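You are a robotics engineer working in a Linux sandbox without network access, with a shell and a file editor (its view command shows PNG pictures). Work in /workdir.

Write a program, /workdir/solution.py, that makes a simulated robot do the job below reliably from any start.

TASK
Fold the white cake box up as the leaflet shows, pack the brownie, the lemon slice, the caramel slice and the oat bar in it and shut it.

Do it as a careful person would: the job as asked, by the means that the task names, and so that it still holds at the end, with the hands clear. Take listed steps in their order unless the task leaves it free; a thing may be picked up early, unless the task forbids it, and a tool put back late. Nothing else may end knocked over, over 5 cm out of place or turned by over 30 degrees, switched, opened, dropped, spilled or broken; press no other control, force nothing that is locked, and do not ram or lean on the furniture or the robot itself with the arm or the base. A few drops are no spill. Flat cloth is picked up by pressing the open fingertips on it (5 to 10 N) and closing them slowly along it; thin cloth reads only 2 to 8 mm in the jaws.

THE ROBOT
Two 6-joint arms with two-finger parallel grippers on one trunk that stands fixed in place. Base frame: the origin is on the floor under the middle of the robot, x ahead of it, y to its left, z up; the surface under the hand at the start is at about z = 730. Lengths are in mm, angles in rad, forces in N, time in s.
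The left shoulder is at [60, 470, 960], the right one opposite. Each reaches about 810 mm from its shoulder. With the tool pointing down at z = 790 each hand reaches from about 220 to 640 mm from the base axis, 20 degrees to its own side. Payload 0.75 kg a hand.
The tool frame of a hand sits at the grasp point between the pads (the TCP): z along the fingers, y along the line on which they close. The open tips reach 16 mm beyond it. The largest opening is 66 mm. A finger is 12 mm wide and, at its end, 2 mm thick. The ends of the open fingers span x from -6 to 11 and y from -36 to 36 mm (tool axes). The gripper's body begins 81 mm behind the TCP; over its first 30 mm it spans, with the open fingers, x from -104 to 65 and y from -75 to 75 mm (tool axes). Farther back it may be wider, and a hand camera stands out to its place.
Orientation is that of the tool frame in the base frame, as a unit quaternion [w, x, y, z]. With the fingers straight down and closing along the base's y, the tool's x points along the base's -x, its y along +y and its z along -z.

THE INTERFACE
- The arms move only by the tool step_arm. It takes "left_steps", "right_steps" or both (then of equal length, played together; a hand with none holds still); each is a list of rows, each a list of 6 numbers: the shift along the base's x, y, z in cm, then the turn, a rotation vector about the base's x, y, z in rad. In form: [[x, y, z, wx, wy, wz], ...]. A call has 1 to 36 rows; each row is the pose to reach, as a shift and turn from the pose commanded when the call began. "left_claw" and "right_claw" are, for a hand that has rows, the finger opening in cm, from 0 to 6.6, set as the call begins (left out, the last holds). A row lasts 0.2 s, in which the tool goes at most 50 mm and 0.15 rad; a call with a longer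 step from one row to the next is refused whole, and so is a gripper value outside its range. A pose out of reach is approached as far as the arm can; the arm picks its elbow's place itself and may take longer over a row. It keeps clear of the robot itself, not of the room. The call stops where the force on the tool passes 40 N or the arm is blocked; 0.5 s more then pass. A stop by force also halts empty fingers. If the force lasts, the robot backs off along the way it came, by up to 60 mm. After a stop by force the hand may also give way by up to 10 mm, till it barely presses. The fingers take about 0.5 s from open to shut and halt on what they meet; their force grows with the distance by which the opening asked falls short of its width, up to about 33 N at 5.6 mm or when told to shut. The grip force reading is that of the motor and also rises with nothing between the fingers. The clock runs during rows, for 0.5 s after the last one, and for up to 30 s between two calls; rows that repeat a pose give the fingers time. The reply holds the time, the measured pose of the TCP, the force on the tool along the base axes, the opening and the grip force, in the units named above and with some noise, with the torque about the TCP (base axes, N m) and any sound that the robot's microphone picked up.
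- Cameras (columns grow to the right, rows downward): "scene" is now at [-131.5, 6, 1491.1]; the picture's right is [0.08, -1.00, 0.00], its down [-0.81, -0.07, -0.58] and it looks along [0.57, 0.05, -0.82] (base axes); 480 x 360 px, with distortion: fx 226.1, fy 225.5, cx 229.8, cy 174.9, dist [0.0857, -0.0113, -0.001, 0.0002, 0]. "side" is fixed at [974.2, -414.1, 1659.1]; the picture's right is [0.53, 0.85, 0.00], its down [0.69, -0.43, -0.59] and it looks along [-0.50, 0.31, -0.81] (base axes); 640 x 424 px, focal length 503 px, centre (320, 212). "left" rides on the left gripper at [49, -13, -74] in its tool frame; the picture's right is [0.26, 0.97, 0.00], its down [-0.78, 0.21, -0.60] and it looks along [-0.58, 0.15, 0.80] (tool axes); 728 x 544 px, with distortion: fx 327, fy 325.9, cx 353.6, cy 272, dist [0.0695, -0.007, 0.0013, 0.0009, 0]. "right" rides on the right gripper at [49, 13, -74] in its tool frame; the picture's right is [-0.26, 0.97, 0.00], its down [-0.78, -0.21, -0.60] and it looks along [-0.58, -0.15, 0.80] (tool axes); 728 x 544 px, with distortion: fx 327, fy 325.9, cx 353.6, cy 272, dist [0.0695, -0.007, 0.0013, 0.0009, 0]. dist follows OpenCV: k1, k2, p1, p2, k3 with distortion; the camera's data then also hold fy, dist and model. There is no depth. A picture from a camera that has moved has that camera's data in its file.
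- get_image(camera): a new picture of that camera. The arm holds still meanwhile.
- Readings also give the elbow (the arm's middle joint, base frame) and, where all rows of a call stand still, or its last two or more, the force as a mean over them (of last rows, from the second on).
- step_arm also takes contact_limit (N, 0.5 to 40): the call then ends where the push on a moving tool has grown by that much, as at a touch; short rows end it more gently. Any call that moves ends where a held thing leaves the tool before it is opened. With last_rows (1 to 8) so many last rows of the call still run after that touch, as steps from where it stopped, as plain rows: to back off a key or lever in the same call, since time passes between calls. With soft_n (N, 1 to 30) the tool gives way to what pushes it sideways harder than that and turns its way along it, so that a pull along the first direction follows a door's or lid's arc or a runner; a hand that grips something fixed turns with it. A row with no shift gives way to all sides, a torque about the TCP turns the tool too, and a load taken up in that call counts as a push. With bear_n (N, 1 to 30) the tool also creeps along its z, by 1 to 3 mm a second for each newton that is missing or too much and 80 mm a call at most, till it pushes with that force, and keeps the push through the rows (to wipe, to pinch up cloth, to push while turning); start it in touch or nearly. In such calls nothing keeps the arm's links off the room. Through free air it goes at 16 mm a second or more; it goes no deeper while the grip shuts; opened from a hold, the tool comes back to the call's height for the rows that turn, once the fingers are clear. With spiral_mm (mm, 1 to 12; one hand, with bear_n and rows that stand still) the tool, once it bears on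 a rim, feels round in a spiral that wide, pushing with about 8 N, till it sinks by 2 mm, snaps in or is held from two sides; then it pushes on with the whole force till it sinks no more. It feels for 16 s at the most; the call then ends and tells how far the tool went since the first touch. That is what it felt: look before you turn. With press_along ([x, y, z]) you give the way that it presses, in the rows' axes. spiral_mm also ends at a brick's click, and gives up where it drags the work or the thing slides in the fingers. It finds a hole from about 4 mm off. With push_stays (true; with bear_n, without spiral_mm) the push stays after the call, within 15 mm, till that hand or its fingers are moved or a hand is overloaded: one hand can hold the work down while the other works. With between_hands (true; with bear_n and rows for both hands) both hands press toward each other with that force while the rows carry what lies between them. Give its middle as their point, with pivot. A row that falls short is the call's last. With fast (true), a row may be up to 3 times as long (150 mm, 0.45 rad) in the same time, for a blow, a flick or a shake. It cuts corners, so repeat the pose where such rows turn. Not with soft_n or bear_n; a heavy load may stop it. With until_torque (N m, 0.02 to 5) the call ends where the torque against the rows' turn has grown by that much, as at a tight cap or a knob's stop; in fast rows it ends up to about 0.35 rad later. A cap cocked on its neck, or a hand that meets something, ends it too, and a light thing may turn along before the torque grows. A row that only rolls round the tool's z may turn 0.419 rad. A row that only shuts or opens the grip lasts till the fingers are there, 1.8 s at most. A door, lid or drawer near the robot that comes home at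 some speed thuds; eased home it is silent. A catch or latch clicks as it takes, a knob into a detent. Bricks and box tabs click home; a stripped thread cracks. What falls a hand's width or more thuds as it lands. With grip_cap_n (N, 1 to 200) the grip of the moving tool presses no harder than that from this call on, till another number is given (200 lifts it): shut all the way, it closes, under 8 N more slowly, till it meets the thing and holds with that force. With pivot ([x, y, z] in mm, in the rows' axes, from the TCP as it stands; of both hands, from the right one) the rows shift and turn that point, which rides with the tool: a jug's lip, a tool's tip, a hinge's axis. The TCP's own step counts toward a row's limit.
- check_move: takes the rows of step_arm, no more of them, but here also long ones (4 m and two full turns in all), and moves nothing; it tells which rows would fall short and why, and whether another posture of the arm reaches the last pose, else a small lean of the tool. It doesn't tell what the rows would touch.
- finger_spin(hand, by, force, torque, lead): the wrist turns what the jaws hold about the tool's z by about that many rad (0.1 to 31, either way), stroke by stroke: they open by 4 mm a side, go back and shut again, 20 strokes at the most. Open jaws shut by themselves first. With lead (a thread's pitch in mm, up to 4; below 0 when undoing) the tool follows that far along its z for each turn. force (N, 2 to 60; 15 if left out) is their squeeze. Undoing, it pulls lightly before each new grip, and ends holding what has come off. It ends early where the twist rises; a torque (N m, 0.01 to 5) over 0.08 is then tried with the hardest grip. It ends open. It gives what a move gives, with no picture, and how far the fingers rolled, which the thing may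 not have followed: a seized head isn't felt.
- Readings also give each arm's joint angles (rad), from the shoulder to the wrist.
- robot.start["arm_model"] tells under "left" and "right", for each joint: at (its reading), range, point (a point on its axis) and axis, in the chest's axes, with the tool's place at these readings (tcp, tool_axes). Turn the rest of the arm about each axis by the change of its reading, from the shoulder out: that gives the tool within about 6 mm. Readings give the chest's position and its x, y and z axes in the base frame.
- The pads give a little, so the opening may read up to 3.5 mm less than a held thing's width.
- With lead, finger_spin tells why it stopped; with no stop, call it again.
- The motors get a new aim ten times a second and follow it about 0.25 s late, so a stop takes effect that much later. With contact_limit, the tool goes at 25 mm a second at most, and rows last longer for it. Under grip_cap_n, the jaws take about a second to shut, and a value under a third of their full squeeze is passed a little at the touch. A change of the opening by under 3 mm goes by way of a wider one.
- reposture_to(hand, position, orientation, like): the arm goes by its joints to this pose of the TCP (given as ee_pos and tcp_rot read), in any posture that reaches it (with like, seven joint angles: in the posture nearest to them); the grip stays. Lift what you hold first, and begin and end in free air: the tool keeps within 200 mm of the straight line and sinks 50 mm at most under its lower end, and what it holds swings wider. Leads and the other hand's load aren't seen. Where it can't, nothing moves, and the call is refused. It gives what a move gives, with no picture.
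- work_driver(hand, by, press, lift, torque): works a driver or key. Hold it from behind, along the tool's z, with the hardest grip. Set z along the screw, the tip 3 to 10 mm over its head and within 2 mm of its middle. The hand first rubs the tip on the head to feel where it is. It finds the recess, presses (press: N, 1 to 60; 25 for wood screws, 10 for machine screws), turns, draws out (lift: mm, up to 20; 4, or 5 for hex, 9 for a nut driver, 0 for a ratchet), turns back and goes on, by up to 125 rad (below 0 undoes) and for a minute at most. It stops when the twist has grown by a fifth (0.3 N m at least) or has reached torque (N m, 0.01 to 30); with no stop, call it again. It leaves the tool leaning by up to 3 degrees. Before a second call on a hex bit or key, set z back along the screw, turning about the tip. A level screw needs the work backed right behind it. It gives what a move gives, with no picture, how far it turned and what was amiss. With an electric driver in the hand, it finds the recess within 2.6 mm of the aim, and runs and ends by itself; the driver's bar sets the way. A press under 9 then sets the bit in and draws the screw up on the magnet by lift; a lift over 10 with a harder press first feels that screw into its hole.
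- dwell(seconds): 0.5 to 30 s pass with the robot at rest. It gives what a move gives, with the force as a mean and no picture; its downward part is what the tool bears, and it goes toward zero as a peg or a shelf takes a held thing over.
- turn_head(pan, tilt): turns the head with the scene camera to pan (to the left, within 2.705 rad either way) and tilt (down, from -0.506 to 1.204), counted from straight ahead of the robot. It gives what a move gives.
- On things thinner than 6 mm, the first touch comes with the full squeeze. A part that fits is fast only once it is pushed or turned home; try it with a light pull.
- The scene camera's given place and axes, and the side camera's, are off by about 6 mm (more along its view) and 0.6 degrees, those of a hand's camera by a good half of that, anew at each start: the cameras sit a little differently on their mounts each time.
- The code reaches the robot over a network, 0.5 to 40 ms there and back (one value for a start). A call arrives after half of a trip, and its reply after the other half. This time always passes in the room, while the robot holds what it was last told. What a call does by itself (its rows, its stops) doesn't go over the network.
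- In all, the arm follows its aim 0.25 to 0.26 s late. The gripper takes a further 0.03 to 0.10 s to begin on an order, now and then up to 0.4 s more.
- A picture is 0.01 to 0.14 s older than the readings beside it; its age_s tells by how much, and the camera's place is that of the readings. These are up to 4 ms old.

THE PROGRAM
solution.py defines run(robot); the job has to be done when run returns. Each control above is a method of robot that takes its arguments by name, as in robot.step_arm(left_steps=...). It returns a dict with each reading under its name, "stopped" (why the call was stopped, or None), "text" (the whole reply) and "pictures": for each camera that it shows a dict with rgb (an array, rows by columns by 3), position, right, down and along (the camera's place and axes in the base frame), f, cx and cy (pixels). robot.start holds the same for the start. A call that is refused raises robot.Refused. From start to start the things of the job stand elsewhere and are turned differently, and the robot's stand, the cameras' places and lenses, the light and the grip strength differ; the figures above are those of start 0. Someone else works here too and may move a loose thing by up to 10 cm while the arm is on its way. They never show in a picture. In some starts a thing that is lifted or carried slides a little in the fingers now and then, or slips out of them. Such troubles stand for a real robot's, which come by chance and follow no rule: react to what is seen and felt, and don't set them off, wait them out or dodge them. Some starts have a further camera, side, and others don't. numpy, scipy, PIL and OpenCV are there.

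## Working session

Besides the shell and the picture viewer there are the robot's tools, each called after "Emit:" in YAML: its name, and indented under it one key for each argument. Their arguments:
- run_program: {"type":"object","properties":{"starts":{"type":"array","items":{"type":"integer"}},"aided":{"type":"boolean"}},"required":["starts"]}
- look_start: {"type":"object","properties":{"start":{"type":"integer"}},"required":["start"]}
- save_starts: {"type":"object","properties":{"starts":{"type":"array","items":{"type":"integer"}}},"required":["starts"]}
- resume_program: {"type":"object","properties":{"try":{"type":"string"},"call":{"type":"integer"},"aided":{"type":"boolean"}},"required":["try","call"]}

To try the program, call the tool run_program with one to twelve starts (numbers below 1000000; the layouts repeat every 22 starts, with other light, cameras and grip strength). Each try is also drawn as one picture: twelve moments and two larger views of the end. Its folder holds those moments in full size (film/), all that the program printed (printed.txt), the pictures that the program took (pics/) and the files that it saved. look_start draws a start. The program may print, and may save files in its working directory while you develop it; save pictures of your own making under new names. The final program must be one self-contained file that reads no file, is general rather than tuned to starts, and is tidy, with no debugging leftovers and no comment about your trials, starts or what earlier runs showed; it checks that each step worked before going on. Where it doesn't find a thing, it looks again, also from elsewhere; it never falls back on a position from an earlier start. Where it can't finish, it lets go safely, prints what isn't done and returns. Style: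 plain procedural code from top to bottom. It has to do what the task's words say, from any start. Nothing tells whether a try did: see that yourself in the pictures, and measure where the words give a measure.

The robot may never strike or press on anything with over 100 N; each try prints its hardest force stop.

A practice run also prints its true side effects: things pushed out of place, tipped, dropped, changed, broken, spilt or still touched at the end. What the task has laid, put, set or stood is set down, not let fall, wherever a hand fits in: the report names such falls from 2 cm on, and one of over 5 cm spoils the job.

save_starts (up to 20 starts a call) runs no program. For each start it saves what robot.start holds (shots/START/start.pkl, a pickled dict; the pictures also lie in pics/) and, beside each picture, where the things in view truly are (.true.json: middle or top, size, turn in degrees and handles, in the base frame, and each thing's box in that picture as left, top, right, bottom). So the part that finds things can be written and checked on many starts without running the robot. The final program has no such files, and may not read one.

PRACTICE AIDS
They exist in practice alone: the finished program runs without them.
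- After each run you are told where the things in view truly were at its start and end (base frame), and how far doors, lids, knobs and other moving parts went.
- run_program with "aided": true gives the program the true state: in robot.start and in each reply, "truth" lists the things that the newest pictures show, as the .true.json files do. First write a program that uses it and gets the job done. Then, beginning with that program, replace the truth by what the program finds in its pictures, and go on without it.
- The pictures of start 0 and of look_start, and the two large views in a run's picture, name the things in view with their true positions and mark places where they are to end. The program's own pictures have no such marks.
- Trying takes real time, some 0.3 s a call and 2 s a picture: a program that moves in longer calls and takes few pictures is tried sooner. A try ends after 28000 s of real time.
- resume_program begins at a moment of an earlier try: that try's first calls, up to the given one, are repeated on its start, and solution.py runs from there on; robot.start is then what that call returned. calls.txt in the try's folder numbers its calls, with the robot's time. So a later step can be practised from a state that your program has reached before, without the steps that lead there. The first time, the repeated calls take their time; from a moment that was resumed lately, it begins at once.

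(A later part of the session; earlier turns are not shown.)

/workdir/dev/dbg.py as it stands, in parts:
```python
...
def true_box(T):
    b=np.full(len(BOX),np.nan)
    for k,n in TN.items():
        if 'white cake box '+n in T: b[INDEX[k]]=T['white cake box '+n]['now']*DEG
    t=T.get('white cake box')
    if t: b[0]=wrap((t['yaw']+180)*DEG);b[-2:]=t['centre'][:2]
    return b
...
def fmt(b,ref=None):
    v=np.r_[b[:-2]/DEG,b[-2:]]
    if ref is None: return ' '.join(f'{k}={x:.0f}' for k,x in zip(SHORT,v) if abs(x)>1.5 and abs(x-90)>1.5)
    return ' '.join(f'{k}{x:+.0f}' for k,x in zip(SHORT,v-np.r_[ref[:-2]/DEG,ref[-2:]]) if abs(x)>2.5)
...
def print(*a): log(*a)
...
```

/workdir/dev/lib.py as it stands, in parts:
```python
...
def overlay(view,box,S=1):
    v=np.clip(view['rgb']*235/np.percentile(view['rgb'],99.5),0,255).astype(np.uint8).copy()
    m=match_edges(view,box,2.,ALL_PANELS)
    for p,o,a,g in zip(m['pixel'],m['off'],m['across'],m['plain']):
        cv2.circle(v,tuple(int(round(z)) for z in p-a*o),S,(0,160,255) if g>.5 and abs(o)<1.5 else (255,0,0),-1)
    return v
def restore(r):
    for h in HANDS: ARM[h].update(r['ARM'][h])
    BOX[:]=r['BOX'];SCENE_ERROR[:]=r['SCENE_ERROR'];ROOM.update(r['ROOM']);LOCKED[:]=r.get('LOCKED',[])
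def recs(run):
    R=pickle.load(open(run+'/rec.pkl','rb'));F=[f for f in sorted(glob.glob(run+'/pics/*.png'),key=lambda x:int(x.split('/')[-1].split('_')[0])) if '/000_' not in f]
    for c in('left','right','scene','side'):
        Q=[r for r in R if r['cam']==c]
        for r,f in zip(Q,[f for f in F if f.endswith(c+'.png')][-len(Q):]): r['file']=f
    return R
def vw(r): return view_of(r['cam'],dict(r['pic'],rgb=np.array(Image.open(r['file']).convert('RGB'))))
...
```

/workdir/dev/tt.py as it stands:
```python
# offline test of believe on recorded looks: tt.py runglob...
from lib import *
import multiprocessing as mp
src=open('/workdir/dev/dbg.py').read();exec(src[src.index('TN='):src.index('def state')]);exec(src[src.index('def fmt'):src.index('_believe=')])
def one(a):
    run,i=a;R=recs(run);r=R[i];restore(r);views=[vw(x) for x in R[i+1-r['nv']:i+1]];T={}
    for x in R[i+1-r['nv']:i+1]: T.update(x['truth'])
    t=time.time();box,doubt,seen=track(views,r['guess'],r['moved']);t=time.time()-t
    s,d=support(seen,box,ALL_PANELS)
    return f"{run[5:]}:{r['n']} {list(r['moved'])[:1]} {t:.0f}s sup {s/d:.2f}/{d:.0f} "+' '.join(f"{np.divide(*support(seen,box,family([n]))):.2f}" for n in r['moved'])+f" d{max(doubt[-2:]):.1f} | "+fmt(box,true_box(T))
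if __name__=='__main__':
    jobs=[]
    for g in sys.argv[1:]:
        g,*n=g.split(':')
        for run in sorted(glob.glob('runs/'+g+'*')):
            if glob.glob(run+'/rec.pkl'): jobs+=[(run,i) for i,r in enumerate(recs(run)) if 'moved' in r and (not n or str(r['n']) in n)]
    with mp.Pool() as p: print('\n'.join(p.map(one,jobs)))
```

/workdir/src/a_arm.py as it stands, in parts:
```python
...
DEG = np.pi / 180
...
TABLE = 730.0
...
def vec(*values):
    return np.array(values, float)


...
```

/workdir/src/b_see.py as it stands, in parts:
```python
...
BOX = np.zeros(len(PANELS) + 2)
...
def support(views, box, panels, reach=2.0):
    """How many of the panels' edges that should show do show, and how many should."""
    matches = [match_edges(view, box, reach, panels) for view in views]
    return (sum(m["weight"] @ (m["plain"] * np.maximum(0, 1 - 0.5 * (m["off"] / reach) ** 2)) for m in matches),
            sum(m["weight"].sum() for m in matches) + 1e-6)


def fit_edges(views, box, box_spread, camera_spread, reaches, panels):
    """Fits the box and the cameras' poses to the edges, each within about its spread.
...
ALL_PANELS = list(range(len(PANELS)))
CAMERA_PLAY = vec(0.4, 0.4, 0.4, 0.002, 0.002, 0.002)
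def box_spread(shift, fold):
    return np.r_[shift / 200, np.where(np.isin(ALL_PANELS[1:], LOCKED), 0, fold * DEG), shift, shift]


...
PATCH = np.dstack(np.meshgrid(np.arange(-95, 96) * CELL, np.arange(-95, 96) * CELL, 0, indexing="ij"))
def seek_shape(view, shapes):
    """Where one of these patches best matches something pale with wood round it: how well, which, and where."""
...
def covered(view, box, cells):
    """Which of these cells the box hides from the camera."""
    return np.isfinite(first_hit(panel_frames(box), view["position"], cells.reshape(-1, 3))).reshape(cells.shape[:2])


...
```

```bash
cd /workdir && cat > /tmp/a.py <<'EOF'
import sys;sys.path.insert(0,'dev')
from tt import *
R=recs('runs/088_start123');i=[k for k,r in enumerate(R) if r['n']==254][0]
restore(R[i-3]);V=[vw(r) for r in R[i-3:i+1]];T={}
for r in R[i-3:i+1]: T.update(r['truth'])
tb=true_box(T);tb=np.where(np.isnan(tb),BOX,tb);print(fmt(tb))
v=V[0];turns=BOX[0]+np.arange(-45,46,5)*DEG
s,k,p=seek_shape(v,[covered(v,np.r_[t,BOX[1:]],PATCH+vec(*BOX[-2:],TABLE)) for t in turns]);print(s,turns[k]/DEG,p)
g=np.r_[turns[k],BOX[1:-2],p];g=fit_edges([v], g, box_spread(10, 0), CAMERA_PLAY * 0, (4, 3, 2), ALL_PANELS)[0];print(fmt(g,tb),support([v],g,ALL_PANELS),support([v],tb,ALL_PANELS))
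ims=[cv2.resize(overlay(x,tb,int(x['camera']!='scene')),(640,480)) for x in V]
Image.fromarray(np.vstack([np.hstack(ims[:2]),np.hstack(ims[2:])])).save('/tmp/a.png')
EOF
python3 /tmp/a.py
```

```text
T=80 I=99 L=2 Efn=86 Ebn=81 Eff=86 Ebf=85 x=380 y=-44Traceback (most recent call last):
  File "/tmp/a.py", line 7, in <module>
    v=V[0];turns=BOX[0]+np.arange(-45,46,5)*DEG
      ~^^^
IndexError: list index out of range
```

View /tmp/a.png

```text
The path /tmp/a.png does not exist. Please provide a valid path.
```

```bash
cd /workdir && wc -l src/*.py dev/*.py && cat b.sh r.sh l.sh t.sh && cat src/a_arm.py
```

```text
   267 src/a_arm.py
   358 src/b_see.py
   148 src/c_cal.py
    58 src/d_cake.py
   169 src/e_work.py
   245 src/f_fold.py
   109 src/g_pack.py
    72 src/h_run.py
   220 dev/a_old.py
    13 dev/c1.py
    58 dev/dbg.py
    33 dev/e1.py
     2 dev/e10.py
    22 dev/e11.py
     2 dev/e12.py
    29 dev/e2.py
    21 dev/e3.py
    29 dev/e4.py
    22 dev/e5.py
    19 dev/e6.py
    36 dev/e7.py
     2 dev/e8.py
     2 dev/e9.py
    39 dev/em.py
    64 dev/fake.py
    19 dev/fg.py
    15 dev/fg2.py
    63 dev/flat.py
    14 dev/geo.py
    20 dev/k3.py
    24 dev/kin.py
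    15 dev/kp.py
     9 dev/kp2.py
    14 dev/lay.py
    33 dev/lib.py
   186 dev/m.py
   186 dev/m_works.py
    10 dev/pre.py
     8 dev/rect.py
    13 dev/rect2.py
    15 dev/sub.py
     6 dev/t1.py
    22 dev/t2.py
    17 dev/t3.py
    27 dev/t4.py
    11 dev/t5.py
    15 dev/t6.py
     5 dev/t7.py
    16 dev/tr.py
    28 dev/tr2.py
    24 dev/tr3.py
    17 dev/tt.py
    21 dev/u.py
    10 dev/v.py
    62 dev/x.py
    35 dev/x1.py
    29 dev/x2.py
    29 dev/x3.py
     4 dev/x4.py
    19 dev/x5.py
  3080 total
cd /workdir; cat src/*.py dev/dbg.py "$@" > solution.py && python3 -m py_compile solution.py
# r.sh RUN CALL files...: builds a solution.py that restores the state of that moment and runs exp(robot)
cd /workdir; R=$(ls -d runs/$1*); N=$2; shift; shift
python3 - $R $N > /tmp/st.py <<'PY'
import sys,base64
print(f'''
def run(robot):
    import base64
    r=pickle.loads(base64.b64decode({base64.b64encode(open(f"{sys.argv[1]}/st{sys.argv[2]}.pkl","rb").read())!r}))
    for h in HANDS: ARM[h].update(r['ARM'][h])
    BOX[:]=r['BOX'];SCENE_ERROR[:]=r['SCENE_ERROR'];ROOM.update(r['ROOM']);LOCKED[:]=r.get('LOCKED',[]);NC[0]={sys.argv[2]}
    try: exp(Spy(robot))
    except (GiveUp,Stopped) as e: log('FAIL',e)
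def sync(robot,cam='side'):
    robot.get_image(camera=cam);t=true_box(TR);BOX[1:-2]=np.where(np.isnan(t),BOX,t)[1:-2];return t
def loc(p): return (p-vec(*BOX[-2:],TABLE))@rot_z(BOX[0])
''')
PY
./b.sh /tmp/st.py "$@"
cd /workdir; N=${1:-$(ls -d runs/*|tail -1|cut -c6-8)}; for D in runs/$N*; do echo "== $D"; cat $D/log.txt | tr -s ' ' | sed 's/; the commanded pose is now the measured one//' | cut -c1-260; done
cd /workdir; OMP_NUM_THREADS=1 OPENBLAS_NUM_THREADS=1 python3 dev/tt.py "$@"
"""Fold the cake box, pack the four cakes in it and shut it.

Lengths are in mm and angles in rad. A hand's pose is the point midway between the
ends of its fingers together with the rotation matrix of its tool frame.
"""
import itertools
import re

import cv2
import numpy as np
from scipy.ndimage import gaussian_filter, map_coordinates
from scipy.spatial.transform import Rotation

DEG = np.pi / 180
EX, EY, EZ = np.eye(3)
HANDS = ("left", "right")
SIGN = {"left": 1.0, "right": -1.0}
TABLE = 730.0


class GiveUp(Exception):
    """A step could not be finished."""


class Stopped(Exception):
    """The robot cut a move short."""


def vec(*values):
    return np.array(values, float)


def unit(v):
    return v / np.linalg.norm(v)


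def wrap(angle):
    return (angle + np.pi) % (2 * np.pi) - np.pi


def rot(vector):
    return cv2.Rodrigues(np.asarray(vector, float))[0]


def rotvec(matrix):
    return Rotation.from_matrix(matrix).as_rotvec()


def rot_y(angle):
    c, s = np.cos(angle), np.sin(angle)
    return np.array([[c, 0, s], [0, 1, 0], [-s, 0, c]])


def rot_z(angle):
    c, s = np.cos(angle), np.sin(angle)
    return np.array([[c, -s, 0], [s, c, 0], [0, 0, 1]])


# ---------------------------------------------------------------- the arms

SHOULDER = {hand: vec(60, 470 * SIGN[hand], 960) for hand in HANDS}
UPPER_ARM = vec(59.55, 0, 300)
FOREARM = 300.0
WRIST_TO_TCP = 200.0
TIP = vec(4, 0, 16)
STIFFNESS = vec(80, 230, 230, 30, 60, 15)
DOWN = np.diag([-1.0, 1, -1])

# Corners of the hand, from the fingertips in the tool's axes.
HAND_CORNERS = np.array([(x, way * y, z) for way in (1, -1) for x, y, z in (
    (0, 36, 0), (0, 75, -97), (62, 40, -77), (-108, 25, -97), (-108, 25, -150), (0, 50, -250))], float)

# Per arm: its readings, the pose last aimed at and the one commanded for it, and how far the
# true joints (offset) and the camera (mount) are from the read ones.
ARM = {hand: {"offset": np.zeros(6), "mount": np.zeros(6)} for hand in HANDS}
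SOUNDS = []


def forward(hand, q):
    """The pose of a hand at the joint angles q."""
    upper = rot_z(q[0]) @ rot_y(q[1])
    fore = upper @ rot_y(q[2])
    tool = fore @ rot_z(q[3]) @ rot_y(q[4]) @ rot_z(q[5])
    wrist = SHOULDER[hand] + upper @ UPPER_ARM + fore[:, 2] * FOREARM
    return wrist + tool @ (TIP + EZ * WRIST_TO_TCP), tool


def inverse(hand, point, tool):
    """The joint angles for a pose, with the elbow up and the wrist bent down."""
    wrist = point - tool @ (TIP + EZ * WRIST_TO_TCP) - SHOULDER[hand]
    upper, crook = np.linalg.norm(UPPER_ARM), np.arctan2(UPPER_ARM[0], UPPER_ARM[2])
    bend = np.arccos(np.clip((wrist @ wrist - upper**2 - FOREARM**2) / (2 * upper * FOREARM), -1, 1))
    heading = np.arctan2(wrist[1], wrist[0])
    lean = (np.arctan2(np.hypot(wrist[0], wrist[1]), wrist[2])
            - np.arctan2(FOREARM * np.sin(bend), upper + FOREARM * np.cos(bend)))
    m = (rot_z(heading) @ rot_y(lean + bend)).T @ tool
    return vec(heading, lean - crook, bend + crook, np.arctan2(m[1, 2], m[0, 2]),
               np.arccos(np.clip(m[2, 2], -1, 1)), np.arctan2(m[2, 1], -m[2, 0]))


def slack(q):
    """How far the joints sag beyond their command, and the half width of their dead band."""
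    fore = rot_y(q[1] + q[2])
    wrist = fore @ rot_z(q[3])
    along = (wrist @ rot_y(q[4]))[:, 2]
    moment = vec(-along[1], along[0], 0)
    sag = vec(0, 0.987 * np.sin(q[1] + 0.196) + 0.55 * fore[0, 2] + 0.05 * along[0],
              0.527 * fore[0, 2] + 0.2 * along[0], 0.6 * moment @ fore[:, 2],
              0.3 * moment @ wrist[:, 1] + 0.05, 0)
    band = vec(0.233, 0.231 + 0.431 * sag[1], 0.487, 0.11, 0.11, 0.37)
    return sag * DEG, band * DEG


def read(reply):
    """Takes the readings of a reply over."""
    for hand in HANDS:
        w, x, y, z = reply[hand + "_tcp_rot"]
        tool = Rotation.from_quat([x, y, z, w]).as_matrix()
        ARM[hand]["q"] = inverse(hand, reply[hand + "_ee_pos"] + tool @ TIP, tool)
        ARM[hand]["width"] = reply[hand + "_width"]
        ARM[hand]["force"] = np.array(reply[hand + "_wrist_force"])
        ARM[hand]["torque"] = np.array(reply[hand + "_torque"])
        ARM[hand]["grip"] = reply[hand + "_grip_force"]
    SOUNDS.extend(line for line in reply["text"].splitlines() if "heard" in line)


def pose_of(hand):
    """Where a hand truly is."""
    return forward(hand, ARM[hand]["q"] + ARM[hand]["offset"])


def jacobian(hand, q):
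    """How far the fingertips go (m) and turn (rad) for each rad of each joint."""
    point, tool = forward(hand, q)
    moved = [forward(hand, q + step) for step in np.eye(6) * 1e-5]
    return np.array([np.r_[(p - point) / 1000, rotvec(r @ tool.T)] for p, r in moved]).T * 1e5


def commands_for(hand, poses):
    """The poses to command so that the hand, for all its sag and friction, follows the given ones.

    A third item in a pose is the force with which the fingertips are to push there.
    """
    arm = ARM[hand]
    sag, band = slack(arm["q"])
    lead = np.clip(wrap(inverse(hand, *arm["command"]) + sag - arm["q"]) / band, -1, 1)
    last = arm["q"]
    commands = []
    for pose in poses:
        q = inverse(hand, *pose[:2]) - arm["offset"]
        sag, band = slack(q)
        lead = np.clip(lead + wrap(q - last) / (0.12 * band + 0.02 * DEG), -1, 1)
        strain = jacobian(hand, q).T @ pose[2] / STIFFNESS if len(pose) > 2 else 0
        commands.append(forward(hand, q - sag + lead * band + strain))
        last = q
    return commands


def rows_between(starts, goals, step, turn):
    """Evenly spaced poses of each hand from its start to its goal."""
    rows = 1 + int(max(max(np.linalg.norm(goals[hand][0] - starts[hand][0]) / step,
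                           np.linalg.norm(rotvec(goals[hand][1] @ starts[hand][1].T)) / turn) for hand in goals))
    return [{hand: between(starts[hand], goals[hand], (row + 1) / rows) for hand in goals} for row in range(rows)]


def halted():
    """Notes that a stop has put both hands' commands about where they stood."""
    for hand in HANDS:
        ARM[hand]["command"] = forward(hand, ARM[hand]["q"] - 0.6 * slack(ARM[hand]["q"])[0])
        ARM[hand]["aim"] = pose_of(hand)
        ARM[hand]["unsure"] = True


def play(robot, paths, claws=None, **options):
    """Takes the hands through their poses, one pose a row; claws are openings in mm.

    The move goes on if something slips from the fingers, as card does when it is stroked.
    """
    goals = [dict(zip(paths, poses)) for poses in zip(*(commands_for(hand, paths[hand]) for hand in paths))]
    openings = {hand + "_claw": claws[hand] / 10 for hand in paths if hand in (claws or {})}
    aims = {hand: paths[hand][-1] if hand in paths else ARM[hand]["aim"] for hand in HANDS}
    while goals:
        hands = list(goals[0])
        rows = [{hand: ARM[hand]["command"] for hand in hands}]
        for goal in goals:
            rows += rows_between(rows[-1], goal, 45, 0.14)
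        rows, goals, steps = rows[1:37], rows[37:], {}
        for hand in hands:
            point, tool = ARM[hand]["command"]
            steps[hand + "_steps"] = [np.r_[(p - r @ TIP - point + tool @ TIP) / 10, rotvec(r @ tool.T)].tolist()
                                      for p, r, _ in (row[hand] for row in rows)]
        reply = robot.step_arm(**steps, **openings, **options)
        read(reply)
        openings, stop = {}, reply["stopped"] or ""
        for hand in hands:
            ARM[hand]["command"], ARM[hand]["aim"] = rows[-1][hand][:2], aims[hand]
        if "left the tool" in stop:
            goals = [{hand: goal.get(hand, ARM[hand]["command"]) for hand in HANDS}
                     for goal in rows[int(re.search(r"\d+", stop).group()) - 1:] + goals]
            halted()
        elif stop or "out of reach" in reply["text"]:
            halted()
            raise Stopped(stop or "out of reach")


def between(a, b, share):
    pushes = [pose[2] if len(pose) > 2 else np.zeros(6) for pose in (a, b)]
    return (a[0] + (b[0] - a[0]) * share, rot(rotvec(b[1] @ a[1].T) * share) @ a[1],
            pushes[0] + (pushes[1] - pushes[0]) * share)


def move(robot, ways, step=25.0, claws=None, **options):
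    """Takes the hands through their waypoints in lockstep, by at most step mm a row."""
    paths = {hand: [] for hand in ways}
    last = {hand: ARM[hand]["aim"] for hand in ways}
    for index in range(max(len(way) for way in ways.values())):
        goal = {hand: way[min(index, len(way) - 1)] for hand, way in ways.items()}
        rows = 1 + int(max(max(np.linalg.norm(goal[hand][0] - last[hand][0]) / step,
                               np.linalg.norm(rotvec(goal[hand][1] @ last[hand][1].T)) / 0.09)
                           for hand in ways))
        for hand in ways:
            paths[hand] += [between(last[hand], goal[hand], (row + 1) / rows) for row in range(rows)]
        last = goal
    play(robot, paths, claws, **options)


def raised(pose, height):
    """The pose, lifted if need be to this height over the table."""
    return vec(*pose[0][:2], max(pose[0][2], TABLE + height)), pose[1]


def travel(robot, goals, height=0, claws=None):
    """Takes the hands through free air to their poses: up to the height, across as the joints turn, and down."""
    ways = {}
    for hand, goal in goals.items():
        start, end = raised(ARM[hand]["aim"], height), raised(goal, height)
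        joints = np.linspace(inverse(hand, *start), inverse(hand, *end), 6)[1:-1]
        heights = np.linspace(start[0][2], end[0][2], 6)[1:-1] - TABLE
        ways[hand] = [start] + [raised(forward(hand, q), z) for q, z in zip(joints, heights)] + [end, goal, goal]
    move(robot, ways, 35, claws)


def tool_frame(heading, lean, roll):
    """Fingers that lean from straight down toward a heading, rolled about themselves (degrees)."""
    return rot_z(heading * DEG) @ rot_y(-lean * DEG) @ rot_z(roll * DEG) @ DOWN


def stretch(hand, point, tool):
    """How far the wrist is from the shoulder at a pose."""
    return np.linalg.norm(point - tool @ (TIP + EZ * WRIST_TO_TCP) - SHOULDER[hand])


def parked(hand):
    """A pose that leaves the scene camera's view of the table free."""
    return vec(380, 400 * SIGN[hand], TABLE + 240), DOWN


def reset_arms(robot):
    """Sends the arms to their parked poses by their joints, after which their commanded poses are known."""
    for hand in HANDS:
        point, tool = parked(hand)
        x, y, z, w = Rotation.from_matrix(tool).as_quat()
        joints = np.insert(inverse(hand, point, tool) * np.where((1, 0, 0, 1, 0, 1), -SIGN[hand], 1), 2, 0)
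        read(robot.reposture_to(hand=hand, position=(point - tool @ TIP).tolist(), orientation=[w, x, y, z],
                                like=joints.tolist()))
        ARM[hand].update(command=(point, tool), aim=pose_of(hand), unsure=False)
```

```bash
cd /workdir && cat src/b_see.py
```

```text
# ---------------------------------------------------------------- the cameras

# How far the scene camera is shifted and turned from where it is said to be.
SCENE_ERROR = np.zeros(6)


def stated_pose(picture):
    axes = np.transpose([picture["right"], picture["down"], picture["along"]])
    return np.array(picture["position"], float), Rotation.from_matrix(axes).as_matrix()


def seat_cameras(start):
    """Notes where each hand's camera is said to sit on its tool."""
    for hand in HANDS:
        position, axes = stated_pose(start["pictures"][hand])
        point, tool = forward(hand, ARM[hand]["q"])
        ARM[hand]["seat"] = tool.T @ (position - point), tool.T @ axes


def view_of(camera, picture):
    """A picture with its camera's true pose, how much card each pixel shows and what the hands hide."""
    position, axes = stated_pose(picture)
    rgb = gaussian_filter(np.asarray(picture["rgb"], np.float32), (0.7, 0.7, 0))
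    view = {"camera": camera, "rgb": rgb, "position": position, "axes": axes,
            "focal": vec(picture["f"], picture.get("fy", picture["f"])),
            "centre": vec(picture["cx"], picture["cy"]), "dist": picture.get("dist", np.zeros(5))}
    if camera in HANDS:
        view["seat"] = ARM[camera]["seat"]
        tool = axes @ view["seat"][1].T
        view["q"] = inverse(camera, position - tool @ view["seat"][0], tool)
        view["position"], view["axes"] = camera_pose(view, ARM[camera]["offset"], ARM[camera]["mount"])
    else:
        view = nudged(view, SCENE_ERROR)
    light = rgb.max(axis=2) / np.percentile(rgb.max(axis=2), 97)
    blueness = rgb[..., 2] / (rgb[..., 0] + 1)
    wooden = (abs(blueness - 0.53) < 0.14) & (abs(rgb[..., 1] / (rgb[..., 0] + 1) - 0.78) < 0.1) & (light > 0.4)
    view["wood"] = np.median(np.vstack([rgb[wooden], (80, 64, 44)]), axis=0)
    wood = view["wood"][2] / view["wood"][0]
    card = rgb[..., 2] - wood * rgb[..., 0]
    view["card"] = card / ((1 - wood) * np.percentile(rgb[..., 1], 97))
    view["grey"] = np.clip((blueness / wood - 1.2) / 0.5, 0, 1)
    size = 9 if camera in HANDS else 3
    dark = cv2.morphologyEx((light < 0.3).astype(np.uint8), cv2.MORPH_OPEN, np.ones((size, size)))
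    view["hidden"] = cv2.dilate(dark, np.ones((size, size)))
    return view


def take(robot, camera):
    return view_of(camera, robot.get_image(camera=camera)["pictures"][camera])


def camera_pose(view, offset, mount):
    point, tool = forward(view["camera"], view["q"] + offset)
    return point + tool @ (view["seat"][0] + mount[:3]), tool @ rot(mount[3:]) @ view["seat"][1]


def nudged(view, change):
    return dict(view, position=view["position"] + change[:3], axes=rot(change[3:]) @ view["axes"])


def project(view, points):
    """The pixels at which points show; those behind the camera fall far outside the picture."""
    local = (points - view["position"]) @ view["axes"]
    flat = np.clip(local[..., :2] / np.maximum(local[..., 2:], 1e-3), -1.7, 1.7)
    x, y = flat[..., 0], flat[..., 1]
    k1, k2, p1, p2, k3 = view["dist"]
    r = x * x + y * y
    gain = 1 + r * (k1 + r * (k2 + r * k3))
    return view["centre"] + view["focal"] * np.stack([x * gain + 2 * p1 * x * y + p2 * (r + 2 * x * x),
                                                      y * gain + p1 * (r + 2 * y * y) + 2 * p2 * x * y], -1)


def sample(image, pixels, outside=0.0):
    return map_coordinates(image, [pixels[..., 1], pixels[..., 0]], order=1, cval=outside)


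def settle(residuals, state, rounds=1):
    """Least squares by Gauss-Newton steps; gives the new state and its covariance."""
    for _ in range(rounds):
        now = residuals(state)
        slope = np.array([residuals(state + step) - now for step in np.eye(len(state)) * 1e-3]).T * 1e3
        covariance = np.linalg.inv(slope.T @ slope)
        state = state - covariance @ slope.T @ now
    return state, covariance


# ---------------------------------------------------------------- the box's shape

# The box's frame has its origin under the middle of the base, x across the side walls and
# y toward the front wall. Each panel: its name, the panel that it hinges on, a point on that
# crease, the way that it leads off from the crease, and its outline in the flat blank.
BOARD = 2.8
SIDES = {"near": -1.0, "far": 1.0}


def both_halves(*half):
    return list(half) + [(-x, y) for x, y in half[::-1]]


PANELS = [
    ("base", None, (0, 0), (0, 1), both_halves((101.6, -86.5), (101.6, 86.6))),
    ("front", "base", (0, 86.6), (0, 1), both_halves((103.5, 86.6), (103.5, 137.8))),
    ("top", "front", (0, 137.8), (0, 1), both_halves((99.7, 137.8), (99.3, 144.5))),
    ("inner", "top", (0, 144.5), (0, 1),
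     both_halves((99.3, 144.5), (96.3, 193.3), (73.7, 193.3), (72, 196), (40, 196), (38.3, 193.3))),
    ("back", "base", (0, -86.5), (0, -1), both_halves((101.8, -137.6), (101.8, -86.5))),
    ("lid", "back", (0, -137.6), (0, -1), both_halves((98.3, -301.3), (98.3, -137.6))),
    ("flap", "lid", (0, -301.3), (0, -1), both_halves((81, -344.5), (92.3, -301.3)))]
for side, way in SIDES.items():
    PANELS += [(side + name, parent, (way * x, y), (way * out_x, out_y), [(way * u, v) for u, v in outline][::int(way)])
               for name, parent, (x, y), (out_x, out_y), outline in (
        (" wall", "base", (101.6, 0), (1, 0), [(101.6, -83.2), (152.8, -83.2), (152.8, 83.2), (101.6, 83.2)]),
        (" front ear", side + " wall", (0, 83.2), (0, 1),
         [(105.3, 83.2), (150.8, 83.2), (150.8, 123), (141, 142.7), (105.3, 142.7)]),
        (" back ear", side + " wall", (0, -83.2), (0, -1),
         [(105.3, -142), (141, -142), (150.8, -121.7), (150.8, -83.2), (105.3, -83.2)]),
        (" wing", "lid", (97.1, 0), (1, 0), [(98.3, -294), (140.3, -278.3), (140.3, -191.5), (132, -176),
                                             (123.5, -162), (115, -152), (107, -147), (98.3, -144.3)]))]
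SLOTS = [[(x, 77), (x, 81.7), (x + 36.5, 81.7), (x + 36.5, 77)] for x in (-74.5, 38)]
INDEX = {panel[0]: index for index, panel in enumerate(PANELS)}

# The box as last seen: the angle of each panel to the one it hinges on, then its x and y.
# The base's angle is the box's turn on the table.
BOX = np.zeros(len(PANELS) + 2)

# The panels that the tabs hold at their angles.
LOCKED = []


def blank_cell(points):
    """The row and column of the blank's plan in which flat points lie."""
    cells = np.clip(np.nan_to_num(points[..., :2]) * 4 + 1440.5, 0, 2399).astype(int)
    return cells[..., 1], cells[..., 0]


def draw_blank():
    """A plan that tells the panel at each place of the blank, and points along all the panels' edges."""
    plan = np.full((2400, 2400), -1, np.int16)
    outlines = [(index, index, np.array(panel[4], float)) for index, panel in enumerate(PANELS)]
    edges = []
    for index, fill, outline in outlines + [(0, -1, np.array(slot, float)) for slot in SLOTS]:
        cv2.fillPoly(plan, [np.int32(np.transpose(blank_cell(outline)[::-1]))], fill)
        for a, b in zip(outline, np.roll(outline, -1, axis=0)):
            count, along = int(np.linalg.norm(b - a) / 5), unit(b - a)
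            edges += [(index, *(a + (b - a) * (i + 0.5) / count), BOARD / 2, along[1], -along[0], 0)
                      for i in range(count)]
    edges = np.array(edges)
    owner, points, normals = edges[:, 0].astype(int), edges[:, 1:4], edges[:, 4:]
    return plan, owner, points, normals, plan[blank_cell(points + 0.8 * normals)] < 0


PLAN, EDGE_OWNER, EDGE_POINT, EDGE_NORMAL, EDGE_IS_CUT = draw_blank()


def panel_frames(box):
    """The turn and the shift that take each panel from the flat blank to the room."""
    turns, shifts = [rot_z(box[0])], [vec(box[-2], box[-1], TABLE)]
    for angle, (_, parent, crease, out, _) in zip(box[1:], PANELS[1:]):
        turn, crease = turns[INDEX[parent]], vec(*crease, BOARD / 2)
        turns.append(turn @ rot(vec(out[1], -out[0], 0) * angle))
        shifts.append(shifts[INDEX[parent]] + (turn - turns[-1]) @ crease)
    return np.array(turns), np.array(shifts)


def first_hit(frames, origin, targets):
    """At what share of the way from origin to each target a ray first meets the card."""
    turns, shifts = frames
    start = np.einsum("pji,pj->pi", turns, origin - shifts)[:, None]
    rays = (targets - origin) @ turns + 1e-9
    share = (BOARD / 2 - start[..., 2]) / rays[..., 2]
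    met = PLAN[blank_cell(start + rays * share[..., None])] == np.arange(len(PANELS))[:, None]
    return np.where(met & (share > 0), share, np.inf).min(axis=0)


def placed(frames, owner, points):
    return np.einsum("nij,nj->ni", frames[0][owner], points) + frames[1][owner]


def family(names):
    """The panels of these names and all that hang on them."""
    members = [INDEX[name] for name in names]
    for name, parent, *_ in PANELS[1:]:
        if INDEX[parent] in members:
            members.append(INDEX[name])
    return members


# ---------------------------------------------------------------- seeing the box

def match_edges(view, box, reach, panels):
    """Seeks the edges at which the card's white should end, within reach pixels of their places.

    Gives their panels and flat points, the pixels found, the way across each edge, how far off
    and how plain it is there, and its weight.
    """
    frames, eye = panel_frames(box), view["position"]
    chosen = np.isin(EDGE_OWNER, panels)
    owner, flat, out = EDGE_OWNER[chosen], EDGE_POINT[chosen], EDGE_NORMAL[chosen]
    sight = np.einsum("pji,pj->pi", frames[0], eye - frames[1])[owner] - flat
    sight /= np.linalg.norm(sight, axis=1, keepdims=True)
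    flat = flat + np.sign(sight[:, 2:]) * EZ * BOARD / 2
    points = placed(frames, owner, flat)
    pixels = project(view, points)
    along = project(view, placed(frames, owner, flat + np.cross(out, EZ))) - pixels + 1e-9
    length = np.linalg.norm(along, axis=1)
    across = along[:, ::-1] * vec(1, -1) / length[:, None]
    width = np.sum(across * (project(view, placed(frames, owner, flat + out)) - pixels), axis=1)
    across *= np.sign(width)[:, None]
    beyond = placed(frames, owner, flat + out * np.where(EDGE_IS_CUT[chosen], 1, 4 / (abs(sight[:, 2]) + 0.05))[:, None])
    rimmed = EDGE_IS_CUT[chosen] & (np.sum(sight * out, axis=1) > 0.15)
    shown = ((sample(view["hidden"], pixels, 1) == 0) & (abs(width) > 0.08) & (first_hit(frames, eye, points) > 1)
             & (rimmed | np.isinf(first_hit(frames, eye, beyond))))
    pixels, across = pixels[shown], across[shown]
    steps = np.arange(-reach - 1.5, reach + 1.6, 0.5)
    line = pixels[:, None] + across[:, None] * steps[:, None]
    card = sample(view["card"], line)
    drop = (card[:, :-4] - card[:, 4:]) * (sample(view["hidden"], line[:, 4:], 1) == 0)
    peaks = (drop[:, 1:-1] >= drop[:, :-2]) & (drop[:, 1:-1] >= drop[:, 2:])
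    best = 1 + np.argmax(peaks * np.tanh(drop[:, 1:-1] / 0.2) * (1 - 0.5 * (steps[3:-3] / reach) ** 2), axis=1)
    before, at, after = (drop[np.arange(len(best)), best + i] for i in (-1, 0, 1))
    off = steps[best + 2] + 0.25 * np.clip((before - after) / np.minimum(before - 2 * at + after, -1e-6), -2, 2)
    return {"owner": owner[shown], "flat": flat[shown], "pixel": pixels + across * off[:, None], "across": across,
            "off": off, "plain": np.clip((at - 0.04) / 0.1, 0, 1), "weight": np.minimum(length[shown], 1.0)}


def support(views, box, panels, reach=2.0):
    """How many of the panels' edges that should show do show, and how many should."""
    matches = [match_edges(view, box, reach, panels) for view in views]
    return (sum(m["weight"] @ (m["plain"] * np.maximum(0, 1 - 0.5 * (m["off"] / reach) ** 2)) for m in matches),
            sum(m["weight"].sum() for m in matches) + 1e-6)


def fit_edges(views, box, box_spread, camera_spread, reaches, panels):
    """Fits the box and the cameras' poses to the edges, each within about its spread.

    Gives the box, how uncertain its values still are, and the changes of the cameras.
    """
    spread = np.r_[box_spread, np.tile(camera_spread, len(views))]
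    free = np.flatnonzero(spread)

    def unpack(state):
        change = np.zeros(len(spread))
        change[free] = state * spread[free]
        return box + change[:len(box)], change[len(box):].reshape(-1, 6)

    def residuals(state):
        guess, changes = unpack(state)
        frames = panel_frames(guess)
        return np.concatenate([state] + [
            np.sum((project(nudged(view, change), placed(frames, m["owner"], m["flat"])) - m["pixel"]) * m["across"], axis=1)
            for view, change, m in zip(views, changes, matches)])

    state = np.zeros(len(free))
    for reach in reaches:
        guess, changes = unpack(state)
        matches = [match_edges(nudged(view, change), guess, reach, panels) for view, change in zip(views, changes)]
        trust = np.concatenate([m["plain"] * m["weight"] for m in matches])
        for scale in (reach / 2, reach / 4):
            misses = residuals(state)[len(free):]
            weights = np.r_[np.ones(len(free)), np.sqrt(trust / (scale**2 + misses**2))]
            state, covariance = settle(lambda values: weights * residuals(values), state)
    doubt = unpack(np.sqrt(np.diag(covariance)))[0] - box
    return unpack(state)[0], doubt, unpack(state)[1]


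ALL_PANELS = list(range(len(PANELS)))
CAMERA_PLAY = vec(0.4, 0.4, 0.4, 0.002, 0.002, 0.002)


def box_spread(shift, fold):
    return np.r_[shift / 200, np.where(np.isin(ALL_PANELS[1:], LOCKED), 0, fold * DEG), shift, shift]


def seek_angles(views, box, moved):
    """The box with the moved panels at the angles that show best, sought from the base outward."""
    best = [(0, box)]
    for index, (name, (low, high)) in enumerate(moved.items()):
        panels = np.setdiff1d(family([name]), family(list(moved)[index + 1:]))
        trials = []
        for (score, guess), fold in itertools.product(best, np.arange(low, high + 1, 2) * DEG):
            trial = np.where(np.arange(len(box)) == INDEX[name], fold, guess)
            gain = np.dot(support(views, trial, panels, 4.0), (1, -0.35)) - 2 * abs(fold - box[INDEX[name]])
            trials.append((score + gain, trial))
        best = sorted(trials, key=lambda trial: -trial[0])[:8]
    return best[0][1]


def track(views, box, moved):
    """The box as the views show it; moved gives the least and greatest angle of the panels that were worked on."""
    still = np.setdiff1d(ALL_PANELS, family(moved))
    fits = []
    for reaches in ((5, 3), (24, 16, 10, 6, 3)):
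        guess = fit_edges(views, box, box_spread(reaches[0] / 3, 2), CAMERA_PLAY * 0, reaches, still)[0]
        guess = seek_angles(views, guess, moved)
        guess, doubt, changes = fit_edges(views, guess, box_spread(3, 3), CAMERA_PLAY, (7, 4, 3), ALL_PANELS)
        seen = [nudged(view, change) for view, change in zip(views, changes)]
        shown, due = support(seen, guess, ALL_PANELS)
        fits.append((shown - 0.35 * due, guess, doubt, seen))
        if shown > 0.8 * due:
            break
    return max(fits, key=lambda fit: fit[0])[1:]


# The table as a grid of cells, and a patch of such cells round the origin.
CELL = 4.0
GRID = np.dstack(np.meshgrid(np.arange(0, 1000, CELL), np.arange(-800, 800, CELL), TABLE, indexing="ij"))
PATCH = np.dstack(np.meshgrid(np.arange(-95, 96) * CELL, np.arange(-95, 96) * CELL, 0, indexing="ij"))


def seek_shape(view, shapes):
    """Where one of these patches best matches something pale with wood round it: how well, which, and where."""
    pixels = project(view, GRID)
    table = np.float32((2 * sample(view["grey"], pixels) - 1) * (sample(view["hidden"], pixels, 1) == 0))
    found = []
    for index, shape in enumerate(np.float32(shapes)):
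        pattern = 2.2 * shape - cv2.erode(shape, np.ones((9, 9))) - cv2.dilate(shape, np.ones((9, 9)))
        pattern /= np.where(pattern > 0, pattern[pattern > 0].sum(), -pattern[pattern < 0].sum())
        scores = cv2.filter2D(table, -1, pattern / 2, borderType=cv2.BORDER_CONSTANT)
        found.append((scores.max(), index, GRID.reshape(-1, 3)[scores.argmax(), :2]))
    return max(found)


def covered(view, box, cells):
    """Which of these cells the box hides from the camera."""
    return np.isfinite(first_hit(panel_frames(box), view["position"], cells.reshape(-1, 3))).reshape(cells.shape[:2])


def find_box(view, box, turns):
    """Seeks the box all over the table, at each of these turns; None if it doesn't show."""
    score, index, place = seek_shape(view, [covered(view, np.r_[turn, box[1:]], PATCH + vec(*box[-2:], TABLE))
                                            for turn in turns])
    guess = np.r_[turns[index], box[1:-2], place]
    guess = fit_edges([view], guess, box_spread(10, 0), CAMERA_PLAY * 0, (4, 3, 2), ALL_PANELS)[0]
    return guess if score > 0.3 and np.divide(*support([view], guess, ALL_PANELS)) > 0.5 else None


def find_tray(view):
    """The corners of the tray, known by its pale floor round a row of four cakes; None if it doesn't show."""
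    turns = np.arange(0, 180, 4) * DEG
    shapes = []
    for turn in turns:
        along, across, _ = np.moveaxis(abs(PATCH @ rot_z(turn)), 2, 0)
        shapes.append((along < 150) & (across < 62) & ((across > 30) | (abs(along % 72 - 36) > 18)))
    score, index, place = seek_shape(view, shapes)
    corners = np.array([(150, 62, 0), (-150, 62, 0), (-150, -62, 0), (150, -62, 0)]) @ rot_z(-turns[index])
    return corners[:, :2] + place if score > 0.35 else None


def free_depth(view, box, tray):
    """How far ahead the table is free, in front of the robot and to its right."""
    pixels = project(view, GRID)
    known = cv2.fillPoly(np.uint8(covered(view, box, GRID)), [np.int32((tray - GRID[0, 0, :2])[:, ::-1] / CELL)], 1)
    taken = np.uint8((sample(view["grey"], pixels, 1) > 0.5) & (cv2.dilate(known, np.ones((9, 9))) == 0))
    taken = cv2.morphologyEx(taken, cv2.MORPH_OPEN, np.ones((5, 5))) > 0
    x, y = GRID[..., 0], GRID[..., 1]
    return x[taken & (x > 480) & (y > -480) & (y < 120)].min(initial=900)
```

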